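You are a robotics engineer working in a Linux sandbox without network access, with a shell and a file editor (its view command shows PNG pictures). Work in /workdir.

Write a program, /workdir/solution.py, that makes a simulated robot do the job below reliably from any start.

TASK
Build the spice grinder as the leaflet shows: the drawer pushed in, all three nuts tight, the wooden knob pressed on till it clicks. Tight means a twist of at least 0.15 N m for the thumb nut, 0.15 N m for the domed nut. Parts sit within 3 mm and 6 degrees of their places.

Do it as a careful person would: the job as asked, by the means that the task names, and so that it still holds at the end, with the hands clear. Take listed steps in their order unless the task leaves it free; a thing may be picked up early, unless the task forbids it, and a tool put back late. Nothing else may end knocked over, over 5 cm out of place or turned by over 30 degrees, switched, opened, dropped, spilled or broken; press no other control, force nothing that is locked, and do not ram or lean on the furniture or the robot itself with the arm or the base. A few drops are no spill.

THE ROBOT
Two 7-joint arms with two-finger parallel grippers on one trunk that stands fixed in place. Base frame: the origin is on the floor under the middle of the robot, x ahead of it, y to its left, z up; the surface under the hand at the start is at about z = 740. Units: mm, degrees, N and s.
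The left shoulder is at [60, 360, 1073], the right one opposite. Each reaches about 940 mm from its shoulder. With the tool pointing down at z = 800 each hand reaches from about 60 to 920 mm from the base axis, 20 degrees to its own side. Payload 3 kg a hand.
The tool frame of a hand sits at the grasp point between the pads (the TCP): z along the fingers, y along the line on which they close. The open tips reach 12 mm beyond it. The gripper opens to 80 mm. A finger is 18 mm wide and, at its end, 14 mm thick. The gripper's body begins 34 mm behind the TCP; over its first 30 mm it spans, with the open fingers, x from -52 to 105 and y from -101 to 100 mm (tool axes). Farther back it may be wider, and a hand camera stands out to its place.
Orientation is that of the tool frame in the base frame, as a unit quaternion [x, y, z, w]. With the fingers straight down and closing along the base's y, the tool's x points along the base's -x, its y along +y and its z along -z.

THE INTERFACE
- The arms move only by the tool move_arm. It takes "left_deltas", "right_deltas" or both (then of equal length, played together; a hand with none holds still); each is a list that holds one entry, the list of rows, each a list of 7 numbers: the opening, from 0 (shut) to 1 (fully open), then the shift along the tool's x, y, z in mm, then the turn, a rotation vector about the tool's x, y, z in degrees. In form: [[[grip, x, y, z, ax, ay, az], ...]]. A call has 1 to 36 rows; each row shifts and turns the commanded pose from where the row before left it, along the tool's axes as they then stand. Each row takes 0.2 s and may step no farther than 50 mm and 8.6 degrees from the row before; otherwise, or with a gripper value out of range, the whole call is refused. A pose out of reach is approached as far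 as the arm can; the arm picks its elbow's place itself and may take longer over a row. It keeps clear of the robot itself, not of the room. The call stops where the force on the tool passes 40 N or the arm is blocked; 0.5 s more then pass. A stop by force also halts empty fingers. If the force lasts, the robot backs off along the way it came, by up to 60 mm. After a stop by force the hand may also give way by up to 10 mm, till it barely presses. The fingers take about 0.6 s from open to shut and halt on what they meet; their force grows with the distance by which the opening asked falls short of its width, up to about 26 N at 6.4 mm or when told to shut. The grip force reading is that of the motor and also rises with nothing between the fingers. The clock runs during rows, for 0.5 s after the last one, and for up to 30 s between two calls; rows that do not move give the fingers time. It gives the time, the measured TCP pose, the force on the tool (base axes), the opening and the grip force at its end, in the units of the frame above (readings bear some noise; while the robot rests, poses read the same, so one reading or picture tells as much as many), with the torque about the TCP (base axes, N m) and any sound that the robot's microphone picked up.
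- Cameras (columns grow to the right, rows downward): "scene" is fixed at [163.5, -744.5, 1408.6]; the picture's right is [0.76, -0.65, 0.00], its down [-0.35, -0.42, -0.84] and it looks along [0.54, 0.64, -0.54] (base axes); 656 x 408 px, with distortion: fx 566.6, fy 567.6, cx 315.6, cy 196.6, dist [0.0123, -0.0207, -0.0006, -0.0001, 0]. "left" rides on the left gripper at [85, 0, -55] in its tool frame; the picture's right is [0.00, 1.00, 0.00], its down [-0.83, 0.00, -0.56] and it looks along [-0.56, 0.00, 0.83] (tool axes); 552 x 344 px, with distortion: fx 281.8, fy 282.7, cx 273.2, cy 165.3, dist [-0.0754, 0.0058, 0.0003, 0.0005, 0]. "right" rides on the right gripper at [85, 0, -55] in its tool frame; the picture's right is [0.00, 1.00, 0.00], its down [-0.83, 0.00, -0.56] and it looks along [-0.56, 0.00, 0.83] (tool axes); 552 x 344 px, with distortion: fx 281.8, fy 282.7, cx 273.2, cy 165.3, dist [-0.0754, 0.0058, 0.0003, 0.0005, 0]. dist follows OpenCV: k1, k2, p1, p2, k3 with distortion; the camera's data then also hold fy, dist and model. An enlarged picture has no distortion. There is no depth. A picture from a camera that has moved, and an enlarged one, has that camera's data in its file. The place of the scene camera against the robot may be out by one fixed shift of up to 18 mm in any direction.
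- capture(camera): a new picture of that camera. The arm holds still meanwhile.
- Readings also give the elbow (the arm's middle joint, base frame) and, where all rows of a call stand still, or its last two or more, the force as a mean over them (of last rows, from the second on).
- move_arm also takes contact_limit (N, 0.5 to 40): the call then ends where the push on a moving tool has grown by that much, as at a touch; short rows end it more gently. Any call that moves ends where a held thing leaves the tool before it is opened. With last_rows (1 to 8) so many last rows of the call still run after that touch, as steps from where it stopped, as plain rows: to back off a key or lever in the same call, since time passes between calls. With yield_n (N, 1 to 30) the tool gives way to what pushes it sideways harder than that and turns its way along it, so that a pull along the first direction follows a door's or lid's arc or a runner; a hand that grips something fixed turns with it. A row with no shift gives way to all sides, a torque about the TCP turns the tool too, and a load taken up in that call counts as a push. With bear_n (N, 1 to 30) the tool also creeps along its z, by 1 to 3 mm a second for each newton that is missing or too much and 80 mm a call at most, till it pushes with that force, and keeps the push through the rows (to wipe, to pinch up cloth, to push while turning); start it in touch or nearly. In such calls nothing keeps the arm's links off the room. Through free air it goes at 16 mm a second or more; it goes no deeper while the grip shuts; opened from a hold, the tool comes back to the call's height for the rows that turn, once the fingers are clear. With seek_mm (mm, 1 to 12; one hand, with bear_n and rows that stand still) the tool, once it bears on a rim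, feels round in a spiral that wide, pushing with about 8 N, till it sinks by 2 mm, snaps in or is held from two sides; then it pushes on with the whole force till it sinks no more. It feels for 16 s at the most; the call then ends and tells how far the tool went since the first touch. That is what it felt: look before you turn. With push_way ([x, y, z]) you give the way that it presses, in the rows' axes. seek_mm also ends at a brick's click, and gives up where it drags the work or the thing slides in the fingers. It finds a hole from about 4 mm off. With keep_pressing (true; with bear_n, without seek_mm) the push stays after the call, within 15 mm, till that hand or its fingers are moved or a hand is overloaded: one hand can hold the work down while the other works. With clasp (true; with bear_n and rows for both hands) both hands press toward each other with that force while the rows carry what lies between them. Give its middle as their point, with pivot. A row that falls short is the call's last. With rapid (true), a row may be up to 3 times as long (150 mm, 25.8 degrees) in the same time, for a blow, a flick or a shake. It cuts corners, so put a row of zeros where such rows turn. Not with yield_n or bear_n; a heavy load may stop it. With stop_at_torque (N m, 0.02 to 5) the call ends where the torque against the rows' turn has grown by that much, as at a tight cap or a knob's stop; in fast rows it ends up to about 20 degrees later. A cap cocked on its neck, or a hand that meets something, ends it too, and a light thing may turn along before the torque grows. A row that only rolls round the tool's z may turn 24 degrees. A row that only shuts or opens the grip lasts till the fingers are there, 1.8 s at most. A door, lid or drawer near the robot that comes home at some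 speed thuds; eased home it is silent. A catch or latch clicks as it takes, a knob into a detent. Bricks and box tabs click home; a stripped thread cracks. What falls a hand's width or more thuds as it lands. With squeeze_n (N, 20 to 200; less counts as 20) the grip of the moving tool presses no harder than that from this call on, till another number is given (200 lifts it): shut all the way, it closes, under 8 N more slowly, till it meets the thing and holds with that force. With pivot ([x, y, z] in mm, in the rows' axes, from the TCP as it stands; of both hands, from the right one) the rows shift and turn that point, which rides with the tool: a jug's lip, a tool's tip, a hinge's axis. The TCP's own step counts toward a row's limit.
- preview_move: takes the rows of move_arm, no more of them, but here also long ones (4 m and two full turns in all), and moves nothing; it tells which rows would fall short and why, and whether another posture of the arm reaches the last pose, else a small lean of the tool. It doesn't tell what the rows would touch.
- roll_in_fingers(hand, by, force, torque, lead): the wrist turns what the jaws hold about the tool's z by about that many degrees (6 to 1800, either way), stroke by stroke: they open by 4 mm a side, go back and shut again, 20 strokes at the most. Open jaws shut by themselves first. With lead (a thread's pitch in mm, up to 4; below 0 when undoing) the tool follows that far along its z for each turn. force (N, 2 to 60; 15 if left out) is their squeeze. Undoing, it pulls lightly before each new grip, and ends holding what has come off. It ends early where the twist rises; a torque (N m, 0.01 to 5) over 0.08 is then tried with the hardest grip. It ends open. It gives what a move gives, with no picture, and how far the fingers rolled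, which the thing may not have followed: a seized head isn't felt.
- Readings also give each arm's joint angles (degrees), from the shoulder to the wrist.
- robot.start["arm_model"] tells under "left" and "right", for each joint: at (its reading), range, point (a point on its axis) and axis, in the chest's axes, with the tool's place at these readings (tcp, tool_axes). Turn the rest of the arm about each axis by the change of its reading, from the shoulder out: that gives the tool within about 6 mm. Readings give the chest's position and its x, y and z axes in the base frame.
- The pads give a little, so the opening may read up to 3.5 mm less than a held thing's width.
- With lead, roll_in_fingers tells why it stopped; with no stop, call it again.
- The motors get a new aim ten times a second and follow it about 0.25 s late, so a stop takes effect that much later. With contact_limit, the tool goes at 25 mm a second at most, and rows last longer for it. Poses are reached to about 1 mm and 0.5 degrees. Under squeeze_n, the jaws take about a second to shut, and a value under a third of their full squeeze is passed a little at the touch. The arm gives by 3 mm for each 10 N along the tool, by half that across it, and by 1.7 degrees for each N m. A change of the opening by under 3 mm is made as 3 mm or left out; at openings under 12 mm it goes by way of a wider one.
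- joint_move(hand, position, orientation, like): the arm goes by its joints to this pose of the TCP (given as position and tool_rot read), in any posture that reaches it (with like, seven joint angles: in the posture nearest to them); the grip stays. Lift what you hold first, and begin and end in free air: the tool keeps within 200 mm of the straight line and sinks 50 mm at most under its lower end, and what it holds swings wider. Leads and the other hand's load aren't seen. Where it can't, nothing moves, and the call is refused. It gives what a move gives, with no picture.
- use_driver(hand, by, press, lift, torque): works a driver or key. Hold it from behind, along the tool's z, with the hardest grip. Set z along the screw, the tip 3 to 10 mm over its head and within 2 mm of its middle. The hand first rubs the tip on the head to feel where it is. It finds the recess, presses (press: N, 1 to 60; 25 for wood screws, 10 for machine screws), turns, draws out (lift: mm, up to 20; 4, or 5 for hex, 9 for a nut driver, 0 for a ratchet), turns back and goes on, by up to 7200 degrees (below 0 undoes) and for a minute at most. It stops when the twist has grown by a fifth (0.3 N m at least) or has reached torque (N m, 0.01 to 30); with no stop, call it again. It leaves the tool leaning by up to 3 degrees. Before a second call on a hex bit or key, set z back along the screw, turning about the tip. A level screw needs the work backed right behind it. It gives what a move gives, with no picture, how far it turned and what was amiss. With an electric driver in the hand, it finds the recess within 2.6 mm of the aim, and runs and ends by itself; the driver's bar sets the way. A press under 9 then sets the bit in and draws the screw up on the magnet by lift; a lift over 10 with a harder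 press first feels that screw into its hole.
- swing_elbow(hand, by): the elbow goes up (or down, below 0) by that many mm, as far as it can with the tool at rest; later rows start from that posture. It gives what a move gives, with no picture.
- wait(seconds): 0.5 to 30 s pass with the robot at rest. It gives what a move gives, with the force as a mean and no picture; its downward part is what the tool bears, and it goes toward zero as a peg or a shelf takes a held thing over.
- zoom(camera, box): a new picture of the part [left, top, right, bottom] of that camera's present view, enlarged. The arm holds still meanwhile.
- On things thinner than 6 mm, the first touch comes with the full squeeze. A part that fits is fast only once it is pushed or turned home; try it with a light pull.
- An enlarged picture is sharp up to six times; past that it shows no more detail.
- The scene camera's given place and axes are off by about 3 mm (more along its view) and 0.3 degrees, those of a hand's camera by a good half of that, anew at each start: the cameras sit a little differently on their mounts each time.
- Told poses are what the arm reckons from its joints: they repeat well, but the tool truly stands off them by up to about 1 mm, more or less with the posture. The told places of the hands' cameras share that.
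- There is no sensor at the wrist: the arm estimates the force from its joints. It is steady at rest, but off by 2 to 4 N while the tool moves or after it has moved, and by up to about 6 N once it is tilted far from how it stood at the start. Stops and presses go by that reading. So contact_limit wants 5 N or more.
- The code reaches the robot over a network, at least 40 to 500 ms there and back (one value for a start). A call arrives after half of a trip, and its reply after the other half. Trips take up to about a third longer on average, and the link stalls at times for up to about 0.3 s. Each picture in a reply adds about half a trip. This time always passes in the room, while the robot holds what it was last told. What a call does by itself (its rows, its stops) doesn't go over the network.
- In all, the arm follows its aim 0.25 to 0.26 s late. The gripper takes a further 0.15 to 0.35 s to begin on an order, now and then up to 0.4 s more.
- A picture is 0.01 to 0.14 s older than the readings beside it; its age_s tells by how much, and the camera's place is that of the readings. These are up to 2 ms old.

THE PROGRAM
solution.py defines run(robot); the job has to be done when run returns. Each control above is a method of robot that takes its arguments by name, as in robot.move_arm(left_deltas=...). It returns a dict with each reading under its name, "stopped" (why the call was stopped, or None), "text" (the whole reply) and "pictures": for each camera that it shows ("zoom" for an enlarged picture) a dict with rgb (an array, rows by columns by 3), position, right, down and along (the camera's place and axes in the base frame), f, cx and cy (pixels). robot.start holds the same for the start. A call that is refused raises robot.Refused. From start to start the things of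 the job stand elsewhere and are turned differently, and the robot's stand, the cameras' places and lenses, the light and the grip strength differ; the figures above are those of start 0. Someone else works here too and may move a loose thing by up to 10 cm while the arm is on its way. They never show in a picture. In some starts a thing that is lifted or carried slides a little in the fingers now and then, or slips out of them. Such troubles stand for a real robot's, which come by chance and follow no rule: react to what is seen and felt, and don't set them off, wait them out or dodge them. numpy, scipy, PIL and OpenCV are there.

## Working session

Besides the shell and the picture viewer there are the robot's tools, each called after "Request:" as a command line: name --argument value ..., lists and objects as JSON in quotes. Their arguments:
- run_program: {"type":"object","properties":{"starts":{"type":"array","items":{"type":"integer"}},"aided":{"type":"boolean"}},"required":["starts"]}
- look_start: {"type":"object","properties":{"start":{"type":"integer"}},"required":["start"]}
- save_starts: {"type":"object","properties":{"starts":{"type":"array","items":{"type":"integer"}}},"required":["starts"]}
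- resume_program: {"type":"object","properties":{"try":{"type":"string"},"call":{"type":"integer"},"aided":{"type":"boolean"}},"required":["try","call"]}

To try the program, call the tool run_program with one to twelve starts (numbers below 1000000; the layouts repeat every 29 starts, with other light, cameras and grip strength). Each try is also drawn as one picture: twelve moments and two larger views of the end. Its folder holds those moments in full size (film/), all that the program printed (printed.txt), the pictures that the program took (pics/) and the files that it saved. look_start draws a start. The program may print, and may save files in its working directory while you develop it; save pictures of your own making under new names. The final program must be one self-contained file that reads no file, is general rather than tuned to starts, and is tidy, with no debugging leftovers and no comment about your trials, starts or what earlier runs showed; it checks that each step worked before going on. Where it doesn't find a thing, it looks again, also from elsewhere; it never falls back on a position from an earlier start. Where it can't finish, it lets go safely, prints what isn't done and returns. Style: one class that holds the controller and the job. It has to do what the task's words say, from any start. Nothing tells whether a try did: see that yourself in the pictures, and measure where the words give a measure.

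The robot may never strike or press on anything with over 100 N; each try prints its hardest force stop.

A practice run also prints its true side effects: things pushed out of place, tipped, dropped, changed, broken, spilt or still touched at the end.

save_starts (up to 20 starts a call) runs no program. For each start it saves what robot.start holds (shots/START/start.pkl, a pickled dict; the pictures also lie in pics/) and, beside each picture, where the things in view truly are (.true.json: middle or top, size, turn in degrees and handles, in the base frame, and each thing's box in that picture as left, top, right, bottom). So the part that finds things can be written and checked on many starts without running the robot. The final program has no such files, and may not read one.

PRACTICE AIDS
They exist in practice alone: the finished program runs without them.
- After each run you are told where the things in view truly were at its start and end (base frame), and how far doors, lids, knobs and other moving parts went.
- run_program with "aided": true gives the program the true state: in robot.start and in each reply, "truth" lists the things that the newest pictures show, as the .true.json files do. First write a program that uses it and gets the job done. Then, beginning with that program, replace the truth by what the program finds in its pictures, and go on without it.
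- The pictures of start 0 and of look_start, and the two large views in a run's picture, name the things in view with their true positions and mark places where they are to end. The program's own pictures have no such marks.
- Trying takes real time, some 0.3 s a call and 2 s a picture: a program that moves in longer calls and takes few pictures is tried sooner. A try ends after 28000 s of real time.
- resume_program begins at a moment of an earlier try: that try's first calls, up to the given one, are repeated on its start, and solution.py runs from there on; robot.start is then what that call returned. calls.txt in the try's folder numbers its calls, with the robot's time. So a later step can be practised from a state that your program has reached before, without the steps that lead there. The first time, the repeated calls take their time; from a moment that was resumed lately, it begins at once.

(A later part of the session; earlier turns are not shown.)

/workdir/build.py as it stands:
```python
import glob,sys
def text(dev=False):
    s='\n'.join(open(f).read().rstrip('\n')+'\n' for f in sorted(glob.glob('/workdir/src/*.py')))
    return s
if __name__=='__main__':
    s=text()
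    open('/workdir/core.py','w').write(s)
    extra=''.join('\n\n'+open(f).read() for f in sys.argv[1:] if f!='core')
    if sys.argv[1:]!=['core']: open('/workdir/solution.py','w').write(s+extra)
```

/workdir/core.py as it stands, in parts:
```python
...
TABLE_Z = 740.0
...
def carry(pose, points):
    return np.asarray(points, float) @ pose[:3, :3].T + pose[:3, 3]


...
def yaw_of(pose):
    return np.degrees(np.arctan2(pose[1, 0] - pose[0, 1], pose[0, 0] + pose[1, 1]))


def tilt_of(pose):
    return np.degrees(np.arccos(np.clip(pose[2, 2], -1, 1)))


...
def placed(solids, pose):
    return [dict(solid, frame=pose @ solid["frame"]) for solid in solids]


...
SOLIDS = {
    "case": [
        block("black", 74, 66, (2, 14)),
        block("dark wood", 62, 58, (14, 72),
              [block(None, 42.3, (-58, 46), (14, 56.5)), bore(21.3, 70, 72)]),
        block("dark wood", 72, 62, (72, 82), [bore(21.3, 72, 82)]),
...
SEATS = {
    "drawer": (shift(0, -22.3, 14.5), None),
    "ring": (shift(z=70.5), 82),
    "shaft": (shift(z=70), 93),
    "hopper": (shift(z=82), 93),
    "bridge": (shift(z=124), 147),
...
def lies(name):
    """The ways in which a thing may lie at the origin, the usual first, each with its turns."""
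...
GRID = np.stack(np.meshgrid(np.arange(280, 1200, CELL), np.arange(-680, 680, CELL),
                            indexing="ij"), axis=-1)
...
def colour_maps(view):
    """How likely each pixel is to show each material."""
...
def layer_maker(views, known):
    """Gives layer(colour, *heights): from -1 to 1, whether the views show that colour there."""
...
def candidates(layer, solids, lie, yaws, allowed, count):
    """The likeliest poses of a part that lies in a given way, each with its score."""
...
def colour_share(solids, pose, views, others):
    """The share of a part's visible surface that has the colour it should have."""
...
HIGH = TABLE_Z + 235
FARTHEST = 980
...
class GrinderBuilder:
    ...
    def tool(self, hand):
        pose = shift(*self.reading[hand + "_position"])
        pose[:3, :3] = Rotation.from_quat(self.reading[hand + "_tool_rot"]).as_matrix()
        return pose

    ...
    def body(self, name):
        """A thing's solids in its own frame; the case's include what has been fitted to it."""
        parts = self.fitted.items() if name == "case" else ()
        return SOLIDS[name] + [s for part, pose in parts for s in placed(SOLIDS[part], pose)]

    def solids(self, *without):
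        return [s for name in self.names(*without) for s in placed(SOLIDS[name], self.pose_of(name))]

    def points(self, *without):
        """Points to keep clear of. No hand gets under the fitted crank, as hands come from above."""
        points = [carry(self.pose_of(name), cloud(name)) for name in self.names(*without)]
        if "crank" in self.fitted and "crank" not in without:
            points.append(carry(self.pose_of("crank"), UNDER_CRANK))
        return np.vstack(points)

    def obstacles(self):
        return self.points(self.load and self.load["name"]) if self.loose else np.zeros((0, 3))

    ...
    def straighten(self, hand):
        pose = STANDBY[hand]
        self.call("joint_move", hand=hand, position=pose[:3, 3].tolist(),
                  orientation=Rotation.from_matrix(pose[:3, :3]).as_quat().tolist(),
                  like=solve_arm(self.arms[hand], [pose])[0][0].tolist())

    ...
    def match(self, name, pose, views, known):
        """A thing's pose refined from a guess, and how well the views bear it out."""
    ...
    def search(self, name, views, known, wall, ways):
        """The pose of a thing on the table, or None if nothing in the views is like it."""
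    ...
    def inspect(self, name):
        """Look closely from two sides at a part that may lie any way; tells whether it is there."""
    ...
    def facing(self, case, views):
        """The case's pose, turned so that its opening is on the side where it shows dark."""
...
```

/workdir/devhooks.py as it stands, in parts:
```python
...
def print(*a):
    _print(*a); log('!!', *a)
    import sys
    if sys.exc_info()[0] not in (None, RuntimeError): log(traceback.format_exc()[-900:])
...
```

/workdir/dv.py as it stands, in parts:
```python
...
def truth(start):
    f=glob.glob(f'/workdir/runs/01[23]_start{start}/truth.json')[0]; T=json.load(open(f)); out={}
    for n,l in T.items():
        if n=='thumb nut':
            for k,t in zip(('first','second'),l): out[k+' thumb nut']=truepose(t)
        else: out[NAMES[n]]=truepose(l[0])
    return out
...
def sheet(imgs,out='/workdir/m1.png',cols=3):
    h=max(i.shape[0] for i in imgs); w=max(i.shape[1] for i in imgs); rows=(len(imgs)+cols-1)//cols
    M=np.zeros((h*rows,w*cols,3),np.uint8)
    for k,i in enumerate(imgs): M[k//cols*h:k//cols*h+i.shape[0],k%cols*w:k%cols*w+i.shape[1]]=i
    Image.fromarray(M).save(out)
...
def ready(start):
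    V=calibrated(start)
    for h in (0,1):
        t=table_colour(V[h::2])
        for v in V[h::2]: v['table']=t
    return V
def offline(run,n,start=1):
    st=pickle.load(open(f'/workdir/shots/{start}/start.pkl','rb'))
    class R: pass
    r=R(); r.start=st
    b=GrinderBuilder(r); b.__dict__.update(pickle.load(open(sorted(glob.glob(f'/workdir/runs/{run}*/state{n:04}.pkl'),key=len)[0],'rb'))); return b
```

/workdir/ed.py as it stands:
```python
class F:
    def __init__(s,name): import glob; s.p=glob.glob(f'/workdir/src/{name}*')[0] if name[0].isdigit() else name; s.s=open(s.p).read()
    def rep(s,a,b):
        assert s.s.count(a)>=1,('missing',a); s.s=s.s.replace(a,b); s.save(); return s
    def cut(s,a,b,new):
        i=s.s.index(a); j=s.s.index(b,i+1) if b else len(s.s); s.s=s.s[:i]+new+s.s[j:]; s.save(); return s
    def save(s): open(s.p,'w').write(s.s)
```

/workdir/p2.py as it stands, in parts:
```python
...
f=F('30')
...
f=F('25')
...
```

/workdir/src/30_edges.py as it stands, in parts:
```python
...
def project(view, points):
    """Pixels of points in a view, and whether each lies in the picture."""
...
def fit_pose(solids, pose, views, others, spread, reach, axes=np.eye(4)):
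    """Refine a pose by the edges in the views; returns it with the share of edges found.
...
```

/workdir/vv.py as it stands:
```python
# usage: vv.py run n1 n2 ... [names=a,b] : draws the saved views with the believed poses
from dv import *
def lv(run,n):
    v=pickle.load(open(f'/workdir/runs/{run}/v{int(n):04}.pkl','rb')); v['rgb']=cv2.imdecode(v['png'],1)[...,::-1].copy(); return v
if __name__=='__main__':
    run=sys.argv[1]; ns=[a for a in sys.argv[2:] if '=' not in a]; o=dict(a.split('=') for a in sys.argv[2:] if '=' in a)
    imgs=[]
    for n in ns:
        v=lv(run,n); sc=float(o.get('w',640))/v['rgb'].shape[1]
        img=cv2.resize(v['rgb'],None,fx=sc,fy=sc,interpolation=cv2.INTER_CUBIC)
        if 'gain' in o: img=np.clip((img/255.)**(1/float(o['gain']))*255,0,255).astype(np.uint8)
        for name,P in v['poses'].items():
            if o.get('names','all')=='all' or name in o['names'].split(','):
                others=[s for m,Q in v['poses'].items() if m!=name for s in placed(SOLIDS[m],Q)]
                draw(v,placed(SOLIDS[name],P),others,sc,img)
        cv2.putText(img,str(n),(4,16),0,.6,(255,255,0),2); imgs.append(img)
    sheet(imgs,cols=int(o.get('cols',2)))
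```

```bash
cd /workdir && ls runs/044_start5/v03[3-6]*; cat > t45.py <<'E'
from vv import *
run='044_start5'; ns=sorted(int(f[-8:-4]) for f in glob.glob(f'runs/{run}/v03[3-5]*.pkl')); V=[lv(run,n) for n in ns]
print(ns); T=V[-1]['truth']['shaft'][0]; print(T)
b=offline(run,330,5); known=b.solids()
im=[]
for n,v in zip(ns,V):
    px,ok=project(v,np.array([T['centre']]))
    if ok[0]:
        u,w=px[0].astype(int); M=colour_maps(v)
        for a in (v['rgb'],np.dstack([M['steel'],M['table'],M['grey']])*255):
            a=np.pad(a,((60,60),(60,60),(0,0)))[w:w+120,u:u+120].astype(np.uint8); im.append(cv2.resize(a,None,fx=2,fy=2))
sheet(im,cols=6)
for VV in (V[:8],V):
    layer=layer_maker(VV,known); allowed=GRID[...,0]<980
    for lie,yaws in lies('shaft'):
        for sc,g in candidates(layer,SOLIDS['shaft'],lie,yaws,allowed,6):
            P,e=fit_pose(SOLIDS['shaft'],g,VV,known,(3,3,1,.5,.5,10),8)
            print(round(tilt_of(lie)),round(sc,2),g[:2,3],round(yaw_of(g)),round(e,2),round(colour_share(SOLIDS['shaft'],P,VV,known),2))
E
OMP_NUM_THREADS=1 python t45.py
```

```text
runs/044_start5/v0330.pkl
runs/044_start5/v0335.pkl
runs/044_start5/v0336.pkl
runs/044_start5/v0338.pkl
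runs/044_start5/v0339.pkl
runs/044_start5/v0341.pkl
runs/044_start5/v0342.pkl
runs/044_start5/v0344.pkl
runs/044_start5/v0345.pkl
runs/044_start5/v0348.pkl
runs/044_start5/v0349.pkl
runs/044_start5/v0351.pkl
runs/044_start5/v0352.pkl
runs/044_start5/v0354.pkl
runs/044_start5/v0355.pkl
runs/044_start5/v0357.pkl
runs/044_start5/v0358.pkl
runs/044_start5/v0361.pkl
runs/044_start5/v0363.pkl
[330, 335, 336, 338, 339, 341, 342, 344, 345, 348, 349, 351, 352, 354, 355, 357, 358]
{'name': 'cone shaft', 'centre': [563.0, 364.0, 749.0], 'size': [25.0, 25.0, 103.0], 'yaw': -92.0, 'tilt': 96, 'foot_top_z': [730.0, 768.0]}
0 0.42 [515. 375.] 0 0.15 0.42
0 0.39 [ 502.5 -142.5] 0 0.11 0.43
0 0.39 [ 475. -205.] 0 0.16 0.35
0 0.35 [550. 370.] 0 0.16 0.39
0 0.34 [ 675. -215.] 0 0.12 0.27
0 0.33 [542.5  12.5] 0 0.19 0.27
96 0.59 [509.82 347.95] 8 0.27 0.64
96 0.57 [ 841.84 -324.31] -72 0.26 0.68
96 0.57 [ 836.84 -304.31] -72 0.24 0.66
96 0.56 [ 826.84 -264.31] -72 0.24 0.63
96 0.56 [ 831.84 -284.31] -72 0.22 0.67
96 0.56 [ 821.84 -244.31] -72 0.22 0.64
0 0.38 [ 797.5 -122.5] 0 0.17 0.51
0 0.37 [ 810. -105.] 0 0.22 0.51
0 0.35 [542.5  12.5] 0 0.16 0.3
0 0.34 [517.5 380. ] 0 0.13 0.38
0 0.34 [835.  -97.5] 0 0.27 0.66
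0 0.33 [ 475. -205.] 0 0.14 0.33
96 0.63 [ 846.84 -336.81] -72 0.25 0.65
96 0.63 [ 826.84 -259.31] -72 0.24 0.59
96 0.63 [ 877.26 -444.16] 104 0.25 0.71
96 0.62 [ 851.84 -356.81] -72 0.26 0.65
96 0.62 [ 836.84 -299.31] -72 0.25 0.65
96 0.62 [ 859.34 -384.31] -72 0.26 0.62
```

View /workdir/m1.png

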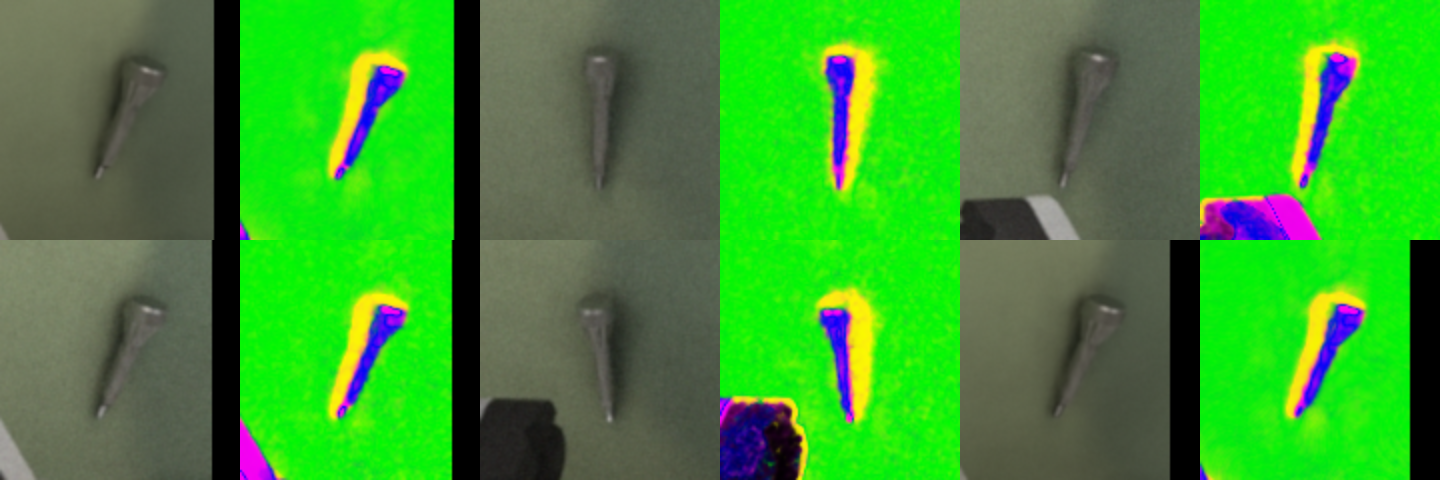

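```bash
cd /workdir && cat > t46.py <<'E'
from vv import *
import core
def surveys():
    for d in sorted(glob.glob('runs/04[0-4]*')):
        r=d[5:]; ns=sorted(int(f[-8:-4]) for f in glob.glob(d+'/v*.pkl')); k=0
        while k+8<=len(ns):
            if [n-ns[k] for n in ns[k:k+8]]==[0,1,3,4,6,7,9,10]:
                v=lv(r,ns[k+7])
                if 'shaft' in v['truth'] and v['truth']['shaft'][0]['tilt']>45 and v['poses']: yield r,ns[k],[lv(r,n) for n in ns[k:k+8]]
                k+=8
            else: k+=1
old=core.colour_maps
def maps(mode):
    def f(v):
        M=old(v)
        if 's0' not in M: M['s0']=M['steel']
        M['steel']=M['s0'] if mode==0 else np.maximum(M['s0'],M['grey']) if mode==1 else np.maximum(M['s0']*.6,M['grey']) if mode==2 else M['grey']
        return M
    return f
for r,n,V in surveys():
    T=V[-1]['truth']['shaft'][0]; known=[s for m,Q in V[-1]['poses'].items() if m!='shaft' for s in placed(SOLIDS[m],Q)]; out=[]
    for mode in range(4):
        core.colour_maps=maps(mode); layer=layer_maker(V,known); lie,yaws=lies('shaft')[1]
        C=candidates(layer,SOLIDS['shaft'],lie,yaws,GRID[...,0]<980,3); o=''
        for sc,g in C:
            hit=norm(carry(g,(0,0,51))[:2]-T['centre'][:2])<14
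            P,e=fit_pose(SOLIDS['shaft'],g,V,known,(3,3,1,.5,.5,10),8)
            o+=f"{'*' if hit else ' '}{sc:.2f}/{e:.2f}"
        out.append(o)
    print(r,n,' | '.join(out),flush=True)
E
OMP_NUM_THREADS=1 python t46.py
```

```text
043_start3 235 *0.73/0.34*0.67/0.27 0.62/0.30 | *0.80/0.33*0.78/0.28 0.68/0.29 | *0.75/0.33*0.69/0.27 0.61/0.31 | *0.72/0.35*0.62/0.29 0.60/0.28
043_start3 253 *0.70/0.35*0.65/0.31 0.63/0.33 | *0.76/0.35*0.74/0.30 0.68/0.28 | *0.71/0.35*0.67/0.28 0.60/0.28 | *0.69/0.34*0.64/0.30 0.54/0.28
043_start3 268 *0.73/0.36*0.66/0.28*0.62/0.33 | *0.80/0.32*0.78/0.28 0.74/0.34 | *0.76/0.32*0.70/0.28 0.63/0.31 | *0.73/0.35*0.63/0.29 0.59/0.33
043_start3 286 *0.69/0.36*0.66/0.35 0.63/0.32 | *0.76/0.37*0.73/0.31 0.66/0.29 | *0.71/0.37*0.67/0.32 0.59/0.25 | *0.68/0.32*0.63/0.32 0.55/0.30
043_start4 67 *0.76/0.36*0.76/0.26*0.75/0.31 | *0.84/0.37*0.82/0.32 0.75/0.24 | *0.79/0.33*0.78/0.30 0.70/0.32 | *0.77/0.30*0.76/0.37 0.73/0.29
043_start4 85 *0.76/0.35*0.73/0.28 0.70/0.26 | *0.86/0.35*0.82/0.27 0.75/0.30 | *0.80/0.35*0.77/0.25 0.71/0.30 | *0.78/0.35*0.75/0.28 0.69/0.30
043_start4 98 *0.78/0.32*0.77/0.26*0.74/0.27 | *0.85/0.37*0.82/0.33 0.76/0.24 | *0.80/0.37*0.78/0.33 0.71/0.31 | *0.79/0.32*0.77/0.33*0.68/0.31
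043_start4 116 *0.76/0.33*0.73/0.29 0.68/0.28 | *0.86/0.32*0.82/0.25 0.75/0.29 | *0.80/0.32*0.78/0.25 0.71/0.29 | *0.77/0.32*0.75/0.30 0.69/0.29
043_start5 262 *0.61/0.23 0.61/0.21*0.59/0.25 | *0.81/0.33*0.77/0.23 0.72/0.20 | *0.74/0.33*0.69/0.23*0.66/0.25 | *0.70/0.33 0.62/0.22*0.61/0.23
043_start5 275 *0.69/0.37*0.63/0.28 0.62/0.30 | *0.82/0.37*0.73/0.26 0.69/0.29 | *0.74/0.37*0.68/0.25 0.64/0.29 | *0.70/0.36*0.65/0.26 0.62/0.28
043_start5 288 *0.61/0.34*0.60/0.22 0.59/0.28 | *0.80/0.33*0.76/0.23 0.71/0.20 | *0.73/0.33*0.68/0.23 0.64/0.21 | *0.68/0.33*0.61/0.21 0.61/0.24
043_start5 301 *0.68/0.36*0.62/0.25 0.57/0.25 | *0.81/0.36*0.73/0.26 0.68/0.29 | *0.73/0.36*0.67/0.27 0.64/0.31 | *0.69/0.36*0.63/0.27 0.60/0.31
044_start1 276 *0.65/0.32*0.62/0.46 0.61/0.27 | *0.77/0.47*0.71/0.36*0.64/0.30 | *0.74/0.47*0.70/0.35 0.60/0.41 | *0.73/0.47*0.68/0.35 0.58/0.38
044_start10 353 *0.79/0.33*0.72/0.28*0.71/0.27 | *0.86/0.34*0.82/0.30 0.75/0.30 | *0.82/0.34*0.76/0.29 0.71/0.30 | *0.79/0.34*0.73/0.30 0.69/0.29
044_start10 385 *0.81/0.32*0.73/0.28*0.68/0.23 | *0.86/0.34*0.82/0.29 0.75/0.30 | *0.82/0.34*0.78/0.29 0.71/0.30 | *0.81/0.34*0.75/0.29 0.69/0.29
044_start4 71 *0.81/0.40 0.76/0.27 0.75/0.32 | *0.83/0.40*0.81/0.28 0.75/0.26 | *0.79/0.29*0.78/0.30 0.72/0.25 | *0.77/0.29*0.76/0.30 0.70/0.25
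044_start5 307 *0.55/0.24 0.52/0.23 0.52/0.21 | *0.77/0.38*0.68/0.21 0.67/0.25 | *0.74/0.38 0.65/0.25*0.64/0.23 | *0.73/0.38 0.61/0.20*0.60/0.24
044_start5 320  0.59/0.27 0.59/0.27 0.58/0.27 | *0.80/0.34*0.69/0.20*0.69/0.25 | *0.74/0.34 0.64/0.22 0.63/0.22 | *0.72/0.34 0.62/0.22 0.58/0.19
044_start5 335  0.57/0.26 0.57/0.24 0.56/0.24 | *0.78/0.36*0.69/0.19 0.67/0.23 | *0.73/0.37 0.65/0.21*0.65/0.19 | *0.72/0.37 0.62/0.21*0.61/0.19
044_start5 348  0.62/0.31 0.61/0.27 0.61/0.30 | *0.80/0.37*0.72/0.26*0.71/0.20 | *0.75/0.37 0.63/0.23*0.63/0.20 | *0.73/0.37 0.60/0.24 0.60/0.23
```

```bash
cd /workdir && python - <<'E'
from ed import F
F('40').rep('''        # Polished steel mirrors the table, and shows only by standing out from it.
''','''        # Polished steel is grey, or mirrors the table and shows only by standing out from it.
''').rep('''maps["steel"] = np.clip(contrast / 0.16, 0, 1) * (maps["table"] + maps["grey"])''','''maps["steel"] = np.clip(contrast / 0.16, 0, 1) * maps["table"] + maps["grey"]''')
f=F('60')
f.cut('    def search(self','    def inspect(self','''    def search(self, name, views, known, wall, ways):
        """Poses in separate places on the table where a thing seems to lie, the likeliest first."""
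        allowed = GRID[..., 0] < (wall - 70 if name == "leaflet" else min(wall - 20, FARTHEST))
        layer, options, poses = layer_maker(views, known), [], []
        for lie, yaws in ways:
            for score, guess in candidates(layer, self.body(name), lie, yaws, allowed, 3):
                pose, likeness = self.match(name, guess, views, known) if score > 0.27 else (None, 0)
                options += [(score + likeness, pose)] if likeness else []
        for _, pose in sorted(options, key=lambda option: -option[0]):
            if all(norm((pose - other)[:2, 3]) > 40 for other in poses):
                poses.append(pose)
        return poses[:3]

''')
f.cut('''            for name in list(missing):
                pose = self.search''','''            if not missing:''','''            for name in list(missing):
                for pose in self.search(name, views, known, wall, lies(name)[:None if any_way else 1]):
                    self.loose[name] = self.facing(pose, views) if name == "case" else pose
                    if not (any_way and name in SEATS) or self.inspect(name):
                        known += placed(self.body(name), self.loose[name])
                        missing.remove(name)
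                        break
                    del self.loose[name]
''')
E
cat > t47.py <<'E'
from dv import *
for s in map(int,sys.argv[1:]):
    V=ready(s); T=truth(s); known=[x for n,P in T.items() if n!='shaft' for x in placed(SOLIDS[n],P)]
    layer=layer_maker(V,known); lie,yaws=lies('shaft')[0]; o=''
    for sc,g in candidates(layer,SOLIDS['shaft'],lie,yaws,GRID[...,0]<980,3):
        P,e=fit_pose(SOLIDS['shaft'],g,V,known,(3,3,1,.5,.5,4),8); c=colour_share(SOLIDS['shaft'],P,V,known)
        o+=f"{'*' if norm(P[:2,3]-T['shaft'][:2,3])<5 else ' '}{sc:.2f}/{e:.2f}/{c:.2f} "
    print(s,o,flush=True)
E
OMP_NUM_THREADS=1 python t47.py $(seq 0 19); tail -25 runs/044_start4/log.txt | cut -c1-330; cat src/50_arm.py
```

```text
0 *0.71/0.58/0.77  0.57/0.16/0.68  0.57/0.14/0.72 
1 *0.72/0.59/0.81  0.63/0.14/0.89  0.59/0.13/0.79 
2 *0.72/0.56/0.82  0.55/0.08/0.65  0.54/0.24/0.69 
3 *0.68/0.39/0.76  0.59/0.16/0.72  0.59/0.09/0.70 
4 *0.78/0.56/0.81  0.62/0.18/0.91  0.59/0.06/0.75 
5 *0.71/0.53/0.78  0.59/0.09/0.72  0.57/0.11/0.70 
6 *0.64/0.56/0.75  0.57/0.04/0.68  0.57/0.04/0.71 
7 *0.77/0.53/0.79  0.57/0.12/0.74  0.53/0.07/0.73 
8 *0.65/0.49/0.74  0.62/0.20/0.87  0.58/0.24/0.88 
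9 *0.64/0.44/0.72  0.58/0.06/0.70  0.57/0.04/0.69 
10 *0.64/0.42/0.74  0.58/0.04/0.73  0.58/0.11/0.71 
11 *0.77/0.63/0.82  0.57/0.07/0.67  0.57/0.07/0.70 
12 *0.78/0.56/0.74  0.60/0.03/0.73  0.60/0.05/0.72 
13 *0.74/0.41/0.74  0.61/0.10/0.74  0.59/0.08/0.76 
14 *0.67/0.62/0.74  0.57/0.21/0.90  0.52/0.22/0.90 
15 *0.74/0.62/0.82  0.54/0.22/0.85  0.49/0.19/0.69 
16 *0.67/0.61/0.76  0.54/0.12/0.69  0.54/0.20/0.71 
17 *0.72/0.52/0.80  0.57/0.08/0.70  0.57/0.06/0.73 
18 *0.77/0.59/0.80  0.58/0.18/0.72  0.58/0.13/0.71 
19 *0.63/0.58/0.74  0.60/0.08/0.72  0.60/0.04/0.74 
== RECOVER (call 275, 584 s, real 385)
   #279 599s r {'position': [450.0, -520.0, 1160.0], 'orientation': [0.0, 1.0, 0.0, 6.123233995736766e-17], 'like': [-24.299214121323317, -24.963164462992424, 1.6980210967536564, 131.0518586460429, 0.7487606482358141, 73.89286051172651, -22.977589460192377]} p[450.4, -520.4, 1160.3] F[-1.0, 0.8, 0.3] gap 79.9  
  see #295 knob: OK q0.75 c0.77 [ 656.21 -414.26  750.52] y119.75 t78.84 moved(tool) [0.02 0.03 0.28] [-0.    0.16 -0.06] true-err [1.2 1.5 0.1] yaw 63.0 tilt 79
 survey {'leafle': (918.0, -379.0, -96), 'case': (685.0, 58.0, -87), 'drawer': (481.0, 358.0, -136), 'hopper': (660.0, 251.0, 0), 'bridge': (733.0, -283.0, 70), 'rest': (706.0, -273.0, 70), 'crank': (647.0, -495.0, 130), 'collar': (559.0, -286.0, 0), 'bushin': (444.0, 94.0, 0), 'first ': (514.0, -140.0, 0), 'domed ': (563.0, -49
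== RECOVERED (call 297, 634 s, real 418)
RESULT toppled knob seen [ 656.19 -414.29  750.8 ] y119.69 t79.00 true [646.0, -400.0, 754.0] tilt 79
 pick knob right at [ 645. -394.  758.] heading -60 lean [ 0. 50. -0.]
  see #303 knob: OK q0.65 c0.75 [ 655.91 -414.93  750.98] y119.52 t79.01 moved(tool) [-0.13 -0.56 -0.44] [-0.13 -0.01  0.11] true-err [0.97 0.88 0.51] yaw 63.0 tilt 79
   #306 654s r {'contact_limit': 10} p[645.0, -395.0, 757.5] F[-0.4, -0.7, -1.2] gap 46.9  
  gap 29.1
  toppling from 79 at 179
== RECOVER (call 312, 669 s, real 432)
   #315 675s r {} p[442.1, -489.4, 972.9] F[-1.6, -0.6, 1.1] gap 80.1  right hand out of reach, approached as far as the arm can: row 11 (row 11: joint 5, 6, 7 at its end (1 is at the shoulder); short by 6.0 mm and 5.0 degrees)
   #316 676s r {} p[441.2, -488.8, 974.9] F[-1.7, -1.2, 1.7] gap 80.1  right hand out of reach, approached as far as the arm can: row 1 (row 1: joint 5, 6, 7 at its end (1 is at the shoulder); short by 16.0 mm and 0.0 degrees)
   #317 676s r {} p[438.9, -488.7, 978.9] F[-2.4, -0.6, 0.8] gap 80.1  right hand out of reach, approached as far as the arm can: row 1 (row 1: joint 5, 6, 7 at its end (1 is at the shoulder); short by 16.0 mm and 0.0 degrees)
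   #318 677s r {} p[432.1, -485.7, 983.6] F[-2.3, -2.3, 0.4] gap 80.1  right hand out of reach, approached as far as the arm can: row 1 (row 1: joint 5, 6, 7 at its end (1 is at the shoulder); short by 11.0 mm and 0.0 degrees)
   #320 681s r {} p[432.4, -485.6, 983.7] F[-1.6, -0.8, -1.0] gap 80.1  right hand out of reach, approached as far as the arm can: row 1 (row 1: joint 5, 6, 7 at its end (1 is at the shoulder); short by 36.0 mm and 0.0 degrees)
RESULT topple trouble knob the right hand was stopped on its way
== RECOVER (call 320, 681 s, real 436)
   #323 687s r {} p[434.2, -488.0, 981.9] F[-2.1, -0.9, 0.5] gap 80.1  right hand out of reach, approached as far as the arm can: row 2 (row 2: joint 5, 6 at its end (1 is at the shoulder); short by 3.0 mm and 4.0 degrees)
   #324 688s r {} p[434.2, -488.0, 981.9] F[-2.0, -1.0, 0.7] gap 80.1  right hand out of reach, approached as far as the arm can: row 1 (row 1: joint 5, 6 at its end (1 is at the shoulder); short by 16.0 mm and 0.0 degrees)
   #325 688s r {} p[433.4, -487.4, 983.5] F[-0.9, -1.4, -1.0] gap 80.1  right hand out of reach, approached as far as the arm can: row 1 (row 1: joint 5, 6 at its end (1 is at the shoulder); short by 18.0 mm and 0.0 degrees)
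   #326 689s r {} p[426.9, -485.2, 987.9] F[-1.0, -0.5, -1.0] gap 80.1  right hand out of reach, approached as far as the arm can: row 1 (row 1: joint 5, 6 at its end (1 is at the shoulder); short by 11.0 mm and 0.0 degrees)
   #328 693s r {} p[426.9, -485.3, 987.9] F[-1.6, 0.6, 0.1] gap 80.1  right hand out of reach, approached as far as the arm can: row 1 (row 1: joint 5, 6 at its end (1 is at the shoulder); short by 32.0 mm and 0.0 degrees)
RESULT lost the right hand was stopped on its way

# ---------------------------------------------------------------- reach and paths

# The arm avoids swinging its elbow, which is the third joint's work.
EASE = np.array([1, 1, 0.25, 1, 1, 1, 1])


def arm_model(start, hand):
    """The joints of an arm, in the base frame."""
    told, chest = start["arm_model"][hand], shift(*start["chest position"])
    chest[:3, :3] = np.transpose(start["chest axes"])
    tool = shift(*told["tcp"])
    tool[:3, :3] = np.transpose(told["tool_axes"])
    return dict(at=np.array(told["at"], float), range=np.array(told["range"], float),
                point=carry(chest, told["point"]), axis=np.array(told["axis"]) @ chest[:3, :3].T,
                tool=chest @ tool)


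def arm_posture(arm, joints):
    """Tool rotations and positions, and the joints' points and axes, for rows of angles."""
    rotation, offset = np.tile(np.eye(3), (len(joints), 1, 1)), np.zeros((len(joints), 3))
    points, axes = [], []
    for point, axis, change in zip(arm["point"], arm["axis"], (joints - arm["at"]).T):
        points.append(rotation @ point + offset)
        axes.append(rotation @ axis)
        rotation = rotation @ Rotation.from_rotvec(np.outer(change, axis), degrees=True).as_matrix()
        offset = points[-1] - rotation @ point
    position = rotation @ arm["tool"][:3, 3] + offset
    return rotation @ arm["tool"][:3, :3], position, np.array(points), np.array(axes)


def forearm_clearance(arm, joints, points):
    """For rows of joint angles, how far the forearm keeps from the points and the table."""
    _, _, places, axes = arm_posture(arm, joints)
    elbow, wrist = places[3], places[4]
    balls = np.array([wrist + share * (elbow - wrist) + side * 65 * axes[5]
                      for share in (0, 0.15, 0.3, 0.5, 0.7) for side in (-1, 0, 1)])
    gaps = cKDTree(points[points[:, 2] > TABLE_Z + 30]).query(balls, distance_upper_bound=100)[0]
    return np.minimum(gaps, balls[..., 2] - TABLE_Z).min(axis=0) - 62


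def solve_arm(arm, poses):
    """Joint angles for tool poses with the elbow up, and the room left to the joints' ends."""
    poses = np.array(poses)
    joints, busy = np.tile(arm["at"], (len(poses), 1)), np.arange(len(poses))
    low, high = arm["range"].T.copy()
    low[3], low[4], high[4] = 36.0, -135.0, 135.0
    for count in range(30):
        rotation, position, points, axes = arm_posture(arm, joints[busy])
        jacobian = np.dstack([np.cross(axes, position - points) / 300, axes]).transpose(1, 2, 0)
        twist = Rotation.from_matrix(poses[busy, :3, :3] @ rotation.transpose(0, 2, 1)).as_rotvec()
        if count < 2:
            joints[:, 6] += np.degrees(np.sum(twist * jacobian[:, 3:, 6], axis=1))
            continue
        error = np.hstack([(poses[busy, :3, 3] - position) / 300, twist])
        off = norm(error, axis=1) > 0.004
        busy, error, jacobian = busy[off], error[off], jacobian[off] * EASE
        if not len(busy):
            break
        normal = jacobian.transpose(0, 2, 1) @ jacobian + 0.003 * np.eye(7)
        step = np.degrees(np.linalg.solve(normal, jacobian.transpose(0, 2, 1) @ error[..., None]))
        joints[busy] += EASE * step[..., 0] / np.maximum(1, np.abs(step).max(axis=1) / 20)
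        joints[:, :6] = np.clip(joints[:, :6], low[:6], high[:6])
    middle = (low[6] + high[6]) / 2
    joints[:, 6] = middle + wrap(joints[:, 6] - middle)
    room = np.minimum(joints - low, high - joints).min(axis=1)
    room[busy] = -1.0
    return joints, room


def wrist_sense(arm):
    """Whether the last joint's reading rises (1) or falls (-1) as the tool turns about its z."""
    return np.sign(arm["axis"][6] @ arm["tool"][:3, 2])


def heading_of(pose):
    return yaw_of(pose @ DOWN)


def heading_and_lean(pose):
    heading = heading_of(pose)
    return heading, rotation_of(inv(turn(z=heading) @ DOWN) @ pose)


def between(start, end, step=45.0, long_way=False, via=()):
    """Poses from after start to end: straight on, turning about the vertical and leaning."""
    (heading, lean), (last_heading, last_lean) = heading_and_lean(start), heading_and_lean(end)
    swing = wrap(last_heading - heading)
    swing -= 360 * np.sign(swing) * long_way
    corners = np.array([start[:3, 3], *via, end[:3, 3]])
    gone = np.r_[0, np.cumsum(norm(np.diff(corners, axis=0), axis=1) + 1e-6)]
    count = int(max(gone[-1] / step, (abs(swing) + norm(last_lean - lean)) / 8)) + 1
    shares = np.arange(1, count + 1) / count
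    poses = np.tile(np.eye(4), (count, 1, 1))
    poses[:, :3, 3] = np.transpose([np.interp(shares * gone[-1], gone, axis) for axis in corners.T])
    poses[:, :3, :3] = (Rotation.from_rotvec(np.outer(heading + shares * swing, UP), degrees=True)
                        * Rotation.from_matrix(DOWN[:3, :3])
                        * Rotation.from_rotvec(lean + np.outer(shares, last_lean - lean), degrees=True)
                        ).as_matrix()
    return list(poses)


def at_height(pose, height):
    return raised(pose, height - pose[2, 3])


def map_cells(points):
    cells = np.rint((points[..., :2] - GRID[0, 0]) / CELL).astype(int)
    return tuple(np.moveaxis(np.clip(cells, 0, np.array(GRID.shape[:2]) - 1), -1, 0))


def height_map(points, margin):
    """For each grid cell, the height that clears the table and all points by a margin."""
    heights = np.full(GRID.shape[:2], TABLE_Z + 5, np.float32)
    np.maximum.at(heights, map_cells(points), points[:, 2])
    size = 2 * round((margin + 5) / CELL) + 1
    return cv2.dilate(heights, cv2.getStructuringElement(cv2.MORPH_ELLIPSE, (size, size))) + margin


def clear_heights(heights, shape, poses):
    """For each tool pose, the height at which the points of a shape pass over a map."""
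    poses = np.array(poses)
    points = shape @ poses[:, :3, :3].transpose(0, 2, 1) + poses[:, None, :3, 3] * (1, 1, 0)
    return (heights[map_cells(points)] - points[..., 2]).max(axis=1)


def table_path(start, end, step, angle):
    """Poses on the table from after start to end."""
    way, swing = end[:2, 3] - start[:2, 3], wrap(yaw_of(end) - yaw_of(start))
    count = int(max(norm(way) / step, abs(swing) / angle)) + 1
    return [shift(*f * way) @ levelled(start) @ turn(z=f * swing) for f in np.arange(1, count + 1) / count]


def swept(solids, distance):
    """The room that a hand's solids take up as it comes in along the tool."""
    return [dict(solid, low=solid["low"] - distance * UP) for solid in solids]


def within(points, corners, margin):
    """The points that lie in the box round some corners."""
    for axis, low, high in zip((2, 1, 0), corners.min(axis=0)[::-1], corners.max(axis=0)[::-1]):
        points = points[(points[:, axis] > low - margin) & (points[:, axis] < high + margin)]
    return points


def clearances(solids, poses, points, enough=16.0):
    """For each tool pose, the least distance between points and solids that ride with it."""
    corners, frames = corners_of(solids), [inv(solid["frame"]) for solid in solids]
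    boxes = [carry(pose, corners) for pose in poses]
    points, least = within(points, np.vstack(boxes), enough), np.full(len(poses), enough)
    for k, (pose, box) in enumerate(zip(poses, boxes)):
        near = within(carry(inv(pose), within(points, box, enough)), corners, enough)
        for solid, frame in zip(solids, frames) if len(near) else ():
            least[k] = min(least[k], distance_to(solid, carry(frame, near)).min())
    return least


def lowest(solids, poses):
    """For each pose, the height over the table of the lowest corner of solids."""
    rows = np.array(poses)[:, 2]
    return (rows[:, :3] @ corners_of(solids).T).min(axis=1) + rows[:, 3] - TABLE_Z
```

```bash
cd /workdir && python - <<'E'
from ed import F
F('60').rep('''        if self.tool(hand)[2, 3] > HIGH + 30:
            self.straighten(hand)
''','''        place, points = self.tool(hand)[:3, 3], self.obstacles()
        near = points[norm(points[:, :2] - place[:2], axis=1) < 300]
        if place[2] > min(HIGH + 30, near[:, 2].max(initial=TABLE_Z + 40) + 90):
            self.straighten(hand)
''')
E
cat dry.py; python -c "import dv"; (OMP_NUM_THREADS=1 python dry.py 0 1 2 3 4 5 6 7 8 9 > d1.txt 2>&1 & OMP_NUM_THREADS=1 python dry.py 10 11 12 13 14 15 16 17 18 19 > d2.txt 2>&1; wait); cut -c1-200 d1.txt d2.txt
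```

```text
# dry run of the planning on true layouts, with a perfect kinematic robot
from dv import *
import traceback
class R:
    class Refused(Exception): pass
class Dry(GrinderBuilder):
    def __init__(s,start,T):
        r=R(); r.start=pickle.load(open(f'/workdir/shots/{start%20}/start.pkl','rb')); super().__init__(r); s.T=T; s.notes=[]; s.want=None; s.calls=0
        s.reading['text']='click'
    clicked=property(lambda s:True,lambda s,v:None)
    def call(s,control,**kw):
        s.calls+=1
        if control=='move_arm':
            for h in HANDS:
                if h+'_deltas' in kw:
                    P=s.tool(h)
                    assert 1<=len(kw[h+'_deltas'][0])<=36
                    for g,*d in kw[h+'_deltas'][0]:
                        assert norm(d[:3])<=50 and (norm(d[3:])<=8.6 or norm(d[3:5])<1e-6 and abs(d[5])<24) and 0<=g<=1,(g,d)
                        P=P@shift(*d[:3])@turn(*d[3:])
                    s.reading[h+'_position']=P[:3,3]; s.reading[h+'_tool_rot']=Rotation.from_matrix(P[:3,:3]).as_quat()
                    s.reading[h+'_finger_gap']=g*80 or (s.want if s.want and h==s.hand else 15)
            return dict(stopped=None,text='click')
        return {'stopped':None if kw['by']==1800 and 0 else 'twist','fingers rolled':10,'text':''}
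    def look(s,*a): return None
    def measure(s,name,*a,**k):
        if name in s.fitted and name=="bridge": return s.loose["case"]@SEATS[name][0]
        if name in s.fitted and name=='drawer' and s.fitted[name][1,3]>-35: return s.loose['case']@SEATS[name][0]
        return s.pose_of(name)
    def check_neighbours(s,*a): pass
    def find_crank(s,*a):
        if 'knob' in s.fitted: s.fitted['knob']=s.seats('knob')[0]
        return True
    def inspect(s,*a): return True
    def contorted(s,*a): return False
    def unwind(s,*a): pass
    def survey(s): s.loose.update({n:P for n,P in s.T.items()})
    def pick(s,name,hand,way):
        s.want,s.hand=way['width'],hand; h,lean=heading_and_lean(s.loose[name]@way['taken'])
        s.notes.append(f"{name.replace('thumb ','')}:{hand[0]}"+(f"{lean[:2].round().astype(int).tolist()}" if norm(lean)>2 and name!='hopper' else '')); super().pick(name,hand,way)
    def put_down(s,goal): s.notes[-1]+=f">{goal[:2,3].round().astype(int).tolist()}"+(f"@{yaw_of(goal):.0f}" if not is_round(s.load['name']) else f"t{tilt_of(goal):.0f}"*bool(is_tipped(goal))); super().put_down(goal)
    def slide_case(s,goal): s.notes[-1]+=f">{goal[:2,3].round().astype(int).tolist()}@{yaw_of(goal):.0f}"; super().slide_case(goal)
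    def wring(s,*a): return True
    def tighten_domed_nut(s): s.want=None; super().tighten_domed_nut()
def dry(st,T):
    b=Dry(st,T); t=time.time(); res='OK'
    for label,step in b.steps():
        try: step()
        except RuntimeError as e: res=f'FAIL {label}: {e}'; break
    print(st,res,f'{time.time()-t:.0f}s',b.calls,' '.join(n for n in b.notes if '>' in n or VERB),flush=True); return b
VERB=False
if __name__=='__main__':
    for st in map(int,sys.argv[1:]): dry(st,truth(st))
0 OK 12s 269 domed nut:l[0, -10]>[440, -160] case:l>[680, 20]@-150 crank:r[0, 10]>[496, -260]@0 collar:r>[520, -100] knob:r[0, -20]>[440, -40]
1 OK 31s 290 domed nut:l>[440, -100] ring:l>[440, -240] case:l>[580, 20]@-105 bushing:l[0, 40]>[740, 140] knob:r>[476, -169]t80 knob:r[0, 50]>[480, -160]
2 OK 13s 270 domed nut:r>[500, -100] drawer:l[0, 20]>[461, 301]@-45 knob:r[0, -20]>[596, -149]t80 knob:r[0, -20]>[540, -120]
3 OK 12s 262 case:r>[700, -20]@-150 ring:l[0, 10]>[640, 160] second nut:r[0, -10]>[480, 80] knob:r[0, 50]>[580, -300]
4 OK 8s 243 drawer:l>[481, 359]@-135 case:l[0, -20]>[680, 60]@-90 knob:r[0, 50]>[460, -200]
5 OK 11s 252 drawer:l>[741, 180]@-75 case:l>[560, 100]@-60 bridge:r[0, 10]>[520, -320]@180 knob:r[0, -20]>[600, -220]
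6 OK 14s 274 collar:r>[500, -100] case:l>[560, 60]@-120 drawer:l[0, -20]>[441, -300]@-105 domed nut:r[0, -10]>[720, 0] knob:r[0, -20]>[660, -320]
7 OK 24s 309 bushing:l[0, -10]>[540, 0] domed nut:l[0, -10]>[460, 40] case:l>[680, 100]@15 drawer:l>[441, -120]@-105 shaft:l[0, -30]>[740, 280] first nut:r>[540, 220] crank:l[0, -10]>[484, 180]@180 kn
8 OK 12s 262 drawer:l>[441, 160]@-75 case:l>[620, 60]@-45 ring:l[0, -10]>[740, 380] domed nut:r[0, 40]>[660, -120] knob:r[0, -20]>[540, -180]
9 OK 10s 268 drawer:r>[521, -440]@-105 case:l[18, -10]>[620, 40]@-45 domed nut:r[0, -10]>[740, -140] knob:r[0, -20]>[460, -300]
10 OK 13s 269 case:r>[620, 0]@-45 drawer:l[0, 10]>[481, 220]@-75 ring:r[0, -10]>[440, -60] knob:r[0, -20]>[580, -280]
11 OK 15s 283 bushing:l[0, -10]>[460, -60] second nut:l>[480, 240] case:l>[620, 40]@-120 bridge:r[12, 0]>[740, -420]@180 domed nut:r[0, -10]>[520, -100] knob:r[0, -20]>[440, -180]
12 OK 20s 279 drawer:r>[501, -361]@-135 case:l>[620, 40]@-135 ring:l[0, -20]>[740, 200] crank:r>[529, -269]@-45 knob:r[0, 20]>[498, -120]t80 knob:l[0, -20]>[440, -20]
13 OK 13s 249 case:r>[620, -40]@-165 ring:r[0, 50]>[520, 120] knob:r[0, -20]>[740, -180]
14 OK 9s 251 second nut:l>[480, -40] case:l>[680, 20]@-120 knob:r[0, -20]>[600, -180]
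15 OK 25s 284 case:l>[700, 80]@-135 drawer:l[0, 10]>[481, 440]@-75 ring:l[0, -20]>[560, 220] bridge:r[12, 0]>[740, -340]@180 crank:l[0, 10]>[771, 351]@-135 knob:r[0, -20]>[680, -200]
16 OK 34s 264 case:l>[640, 80]@-150 ring:l[0, -10]>[740, 320] crank:r[-5, 40]>[644, -240]@180 knob:r>[638, -140]t80 knob:r[0, -20]>[580, -140]
17 OK 35s 277 collar:r[0, -10]>[460, 40] case:l>[700, 20]@-150 second nut:r>[440, 140] crank:l[-5, 40]>[709, 291]@-45 knob:r>[496, -69]t80 knob:l[0, -20]>[480, 0]
18 OK 10s 255 case:l>[580, 60]@-105 bushing:l[0, 40]>[740, 180] knob:r[0, -20]>[480, -140]
19 OK 12s 242 case:r>[640, 20]@-150 ring:r[0, 30]>[560, -180] knob:r[0, 50]>[580, -280]
```

```bash
cd /workdir && rm -rf src_v4 && cp -r src src_v4 && python build.py && wc -l solution.py
```

```text
2205 solution.py
```

Request:
run_program --starts '[32,35]'

```text
start 32: the program ran to its end; ended at 1553 s after 588 calls; force stops 1, the hardest at 40 N; side effects: none; picture: runs/045_start32/film.png
truly, at the start (base frame, mm): spice grinder case middle [743.0, -95.0, 813.0], turned -15.0 degrees; grinder drawer middle [527.0, 96.0, 762.0], turned 97.0 degrees; grinding ring middle [817.0, 58.0, 751.0], turned -45.0 degrees; cone shaft middle [768.0, 184.0, 791.0], turned -70.0 degrees; copper hopper middle [491.0, 254.0, 761.0], turned -151.0 degrees; iron bridge middle [746.0, -309.0, 754.0], turned -94.0 degrees; white bushing middle [523.0, -98.0, 747.0], turned 58.0 degrees; notched collar middle [506.0, -355.0, 744.0], turned -166.0 degrees; red crank middle [481.0, -3.0, 752.0], turned -170.0 degrees; thumb nut middle [564.0, -229.0, 747.0], turned 87.0 degrees; thumb nut middle [569.0, -46.0, 747.0], turned -72.0 degrees; domed nut middle [691.0, -219.0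, 749.0], turned 96.0 degrees; wooden knob middle [584.0, -295.0, 754.0], turned -51.0 degrees; grinder parts rest middle [718.0, -307.0, 745.0], turned -94.0 degrees
truly, at the end (base frame, mm): spice grinder case middle [708.0, -33.0, 813.0], turned -119.0 degrees; grinder drawer middle [689.0, -22.0, 776.0], turned -119.0 degrees; grinding ring middle [709.0, -32.0, 821.0], turned -31.0 degrees; cone shaft middle [708.0, -33.0, 862.0], turned 51.0 degrees; copper hopper middle [708.0, -33.0, 843.0], turned -146.0 degrees; iron bridge middle [708.0, -33.0, 868.0], turned -119.0 degrees; notched collar middle [707.0, -34.0, 885.0], turned -147.0 degrees; red crank middle [686.0, -72.0, 902.0], turned -120.0 degrees; thumb nut middle [737.0, 20.0, 879.0], turned 38.0 degrees; thumb nut middle [679.0, -85.0, 879.0], turned -9.0 degrees; domed nut middle [707.0, -35.0, 909.0], turned 105.0 degrees; wooden knob middle [663.0, -111.0, 915.0], turned -121.0 degrees
case: the case was held up on its way
first thumb nut: the fingers missed the first thumb nut
The grinder is built.

start 35: the program ran to its end; ended at 1517 s after 577 calls; force stops 0; side effects: none; picture: runs/045_start35/film.png
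truly, at the start (base frame, mm): spice grinder case middle [526.0, 133.0, 813.0], turned 178.0 degrees; grinder drawer middle [889.0, 80.0, 762.0], turned -104.0 degrees; grinding ring middle [675.0, -63.0, 751.0], turned 136.0 degrees; cone shaft middle [722.0, 243.0, 791.0], turned -69.0 degrees; copper hopper middle [593.0, 352.0, 761.0], turned 9.0 degrees; iron bridge middle [775.0, -215.0, 754.0], turned -102.0 degrees; white bushing middle [781.0, 48.0, 747.0], turned -52.0 degrees; notched collar middle [590.0, -5.0, 744.0], turned -31.0 degrees; red crank middle [574.0, -163.0, 752.0], turned 55.0 degrees; thumb nut middle [603.0, -420.0, 747.0], turned -163.0 degrees; thumb nut middle [749.0, 98.0, 747.0], turned -175.0 degrees; domed nut middle [671.0, 16.0, 749.0], turned 79.0 degrees; wooden knob middle [638.0, -344.0, 754.0], turned 14.0 degrees; grinder parts rest middle [748.0, -209.0, 745.0], turned -102.0 degrees
truly, at the end (base frame, mm): spice grinder case middle [561.0, 62.0, 813.0], turned -123.0 degrees; grinder drawer middle [543.0, 74.0, 776.0], turned -123.0 degrees; grinding ring middle [562.0, 63.0, 821.0], turned 146.0 degrees; cone shaft middle [561.0, 62.0, 862.0], turned 48.0 degrees; copper hopper middle [561.0, 62.0, 843.0], turned 6.0 degrees; iron bridge middle [561.0, 62.0, 868.0], turned -123.0 degrees; notched collar middle [561.0, 61.0, 886.0], turned -100.0 degrees; red crank middle [537.0, 25.0, 902.0], turned -123.0 degrees; thumb nut middle [529.0, 12.0, 879.0], turned -39.0 degrees; thumb nut middle [594.0, 113.0, 879.0], turned 71.0 degrees; domed nut middle [560.0, 61.0, 909.0], turned -33.0 degrees; wooden knob middle [512.0, -14.0, 916.0], turned -61.0 degrees
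The grinder is built.
```

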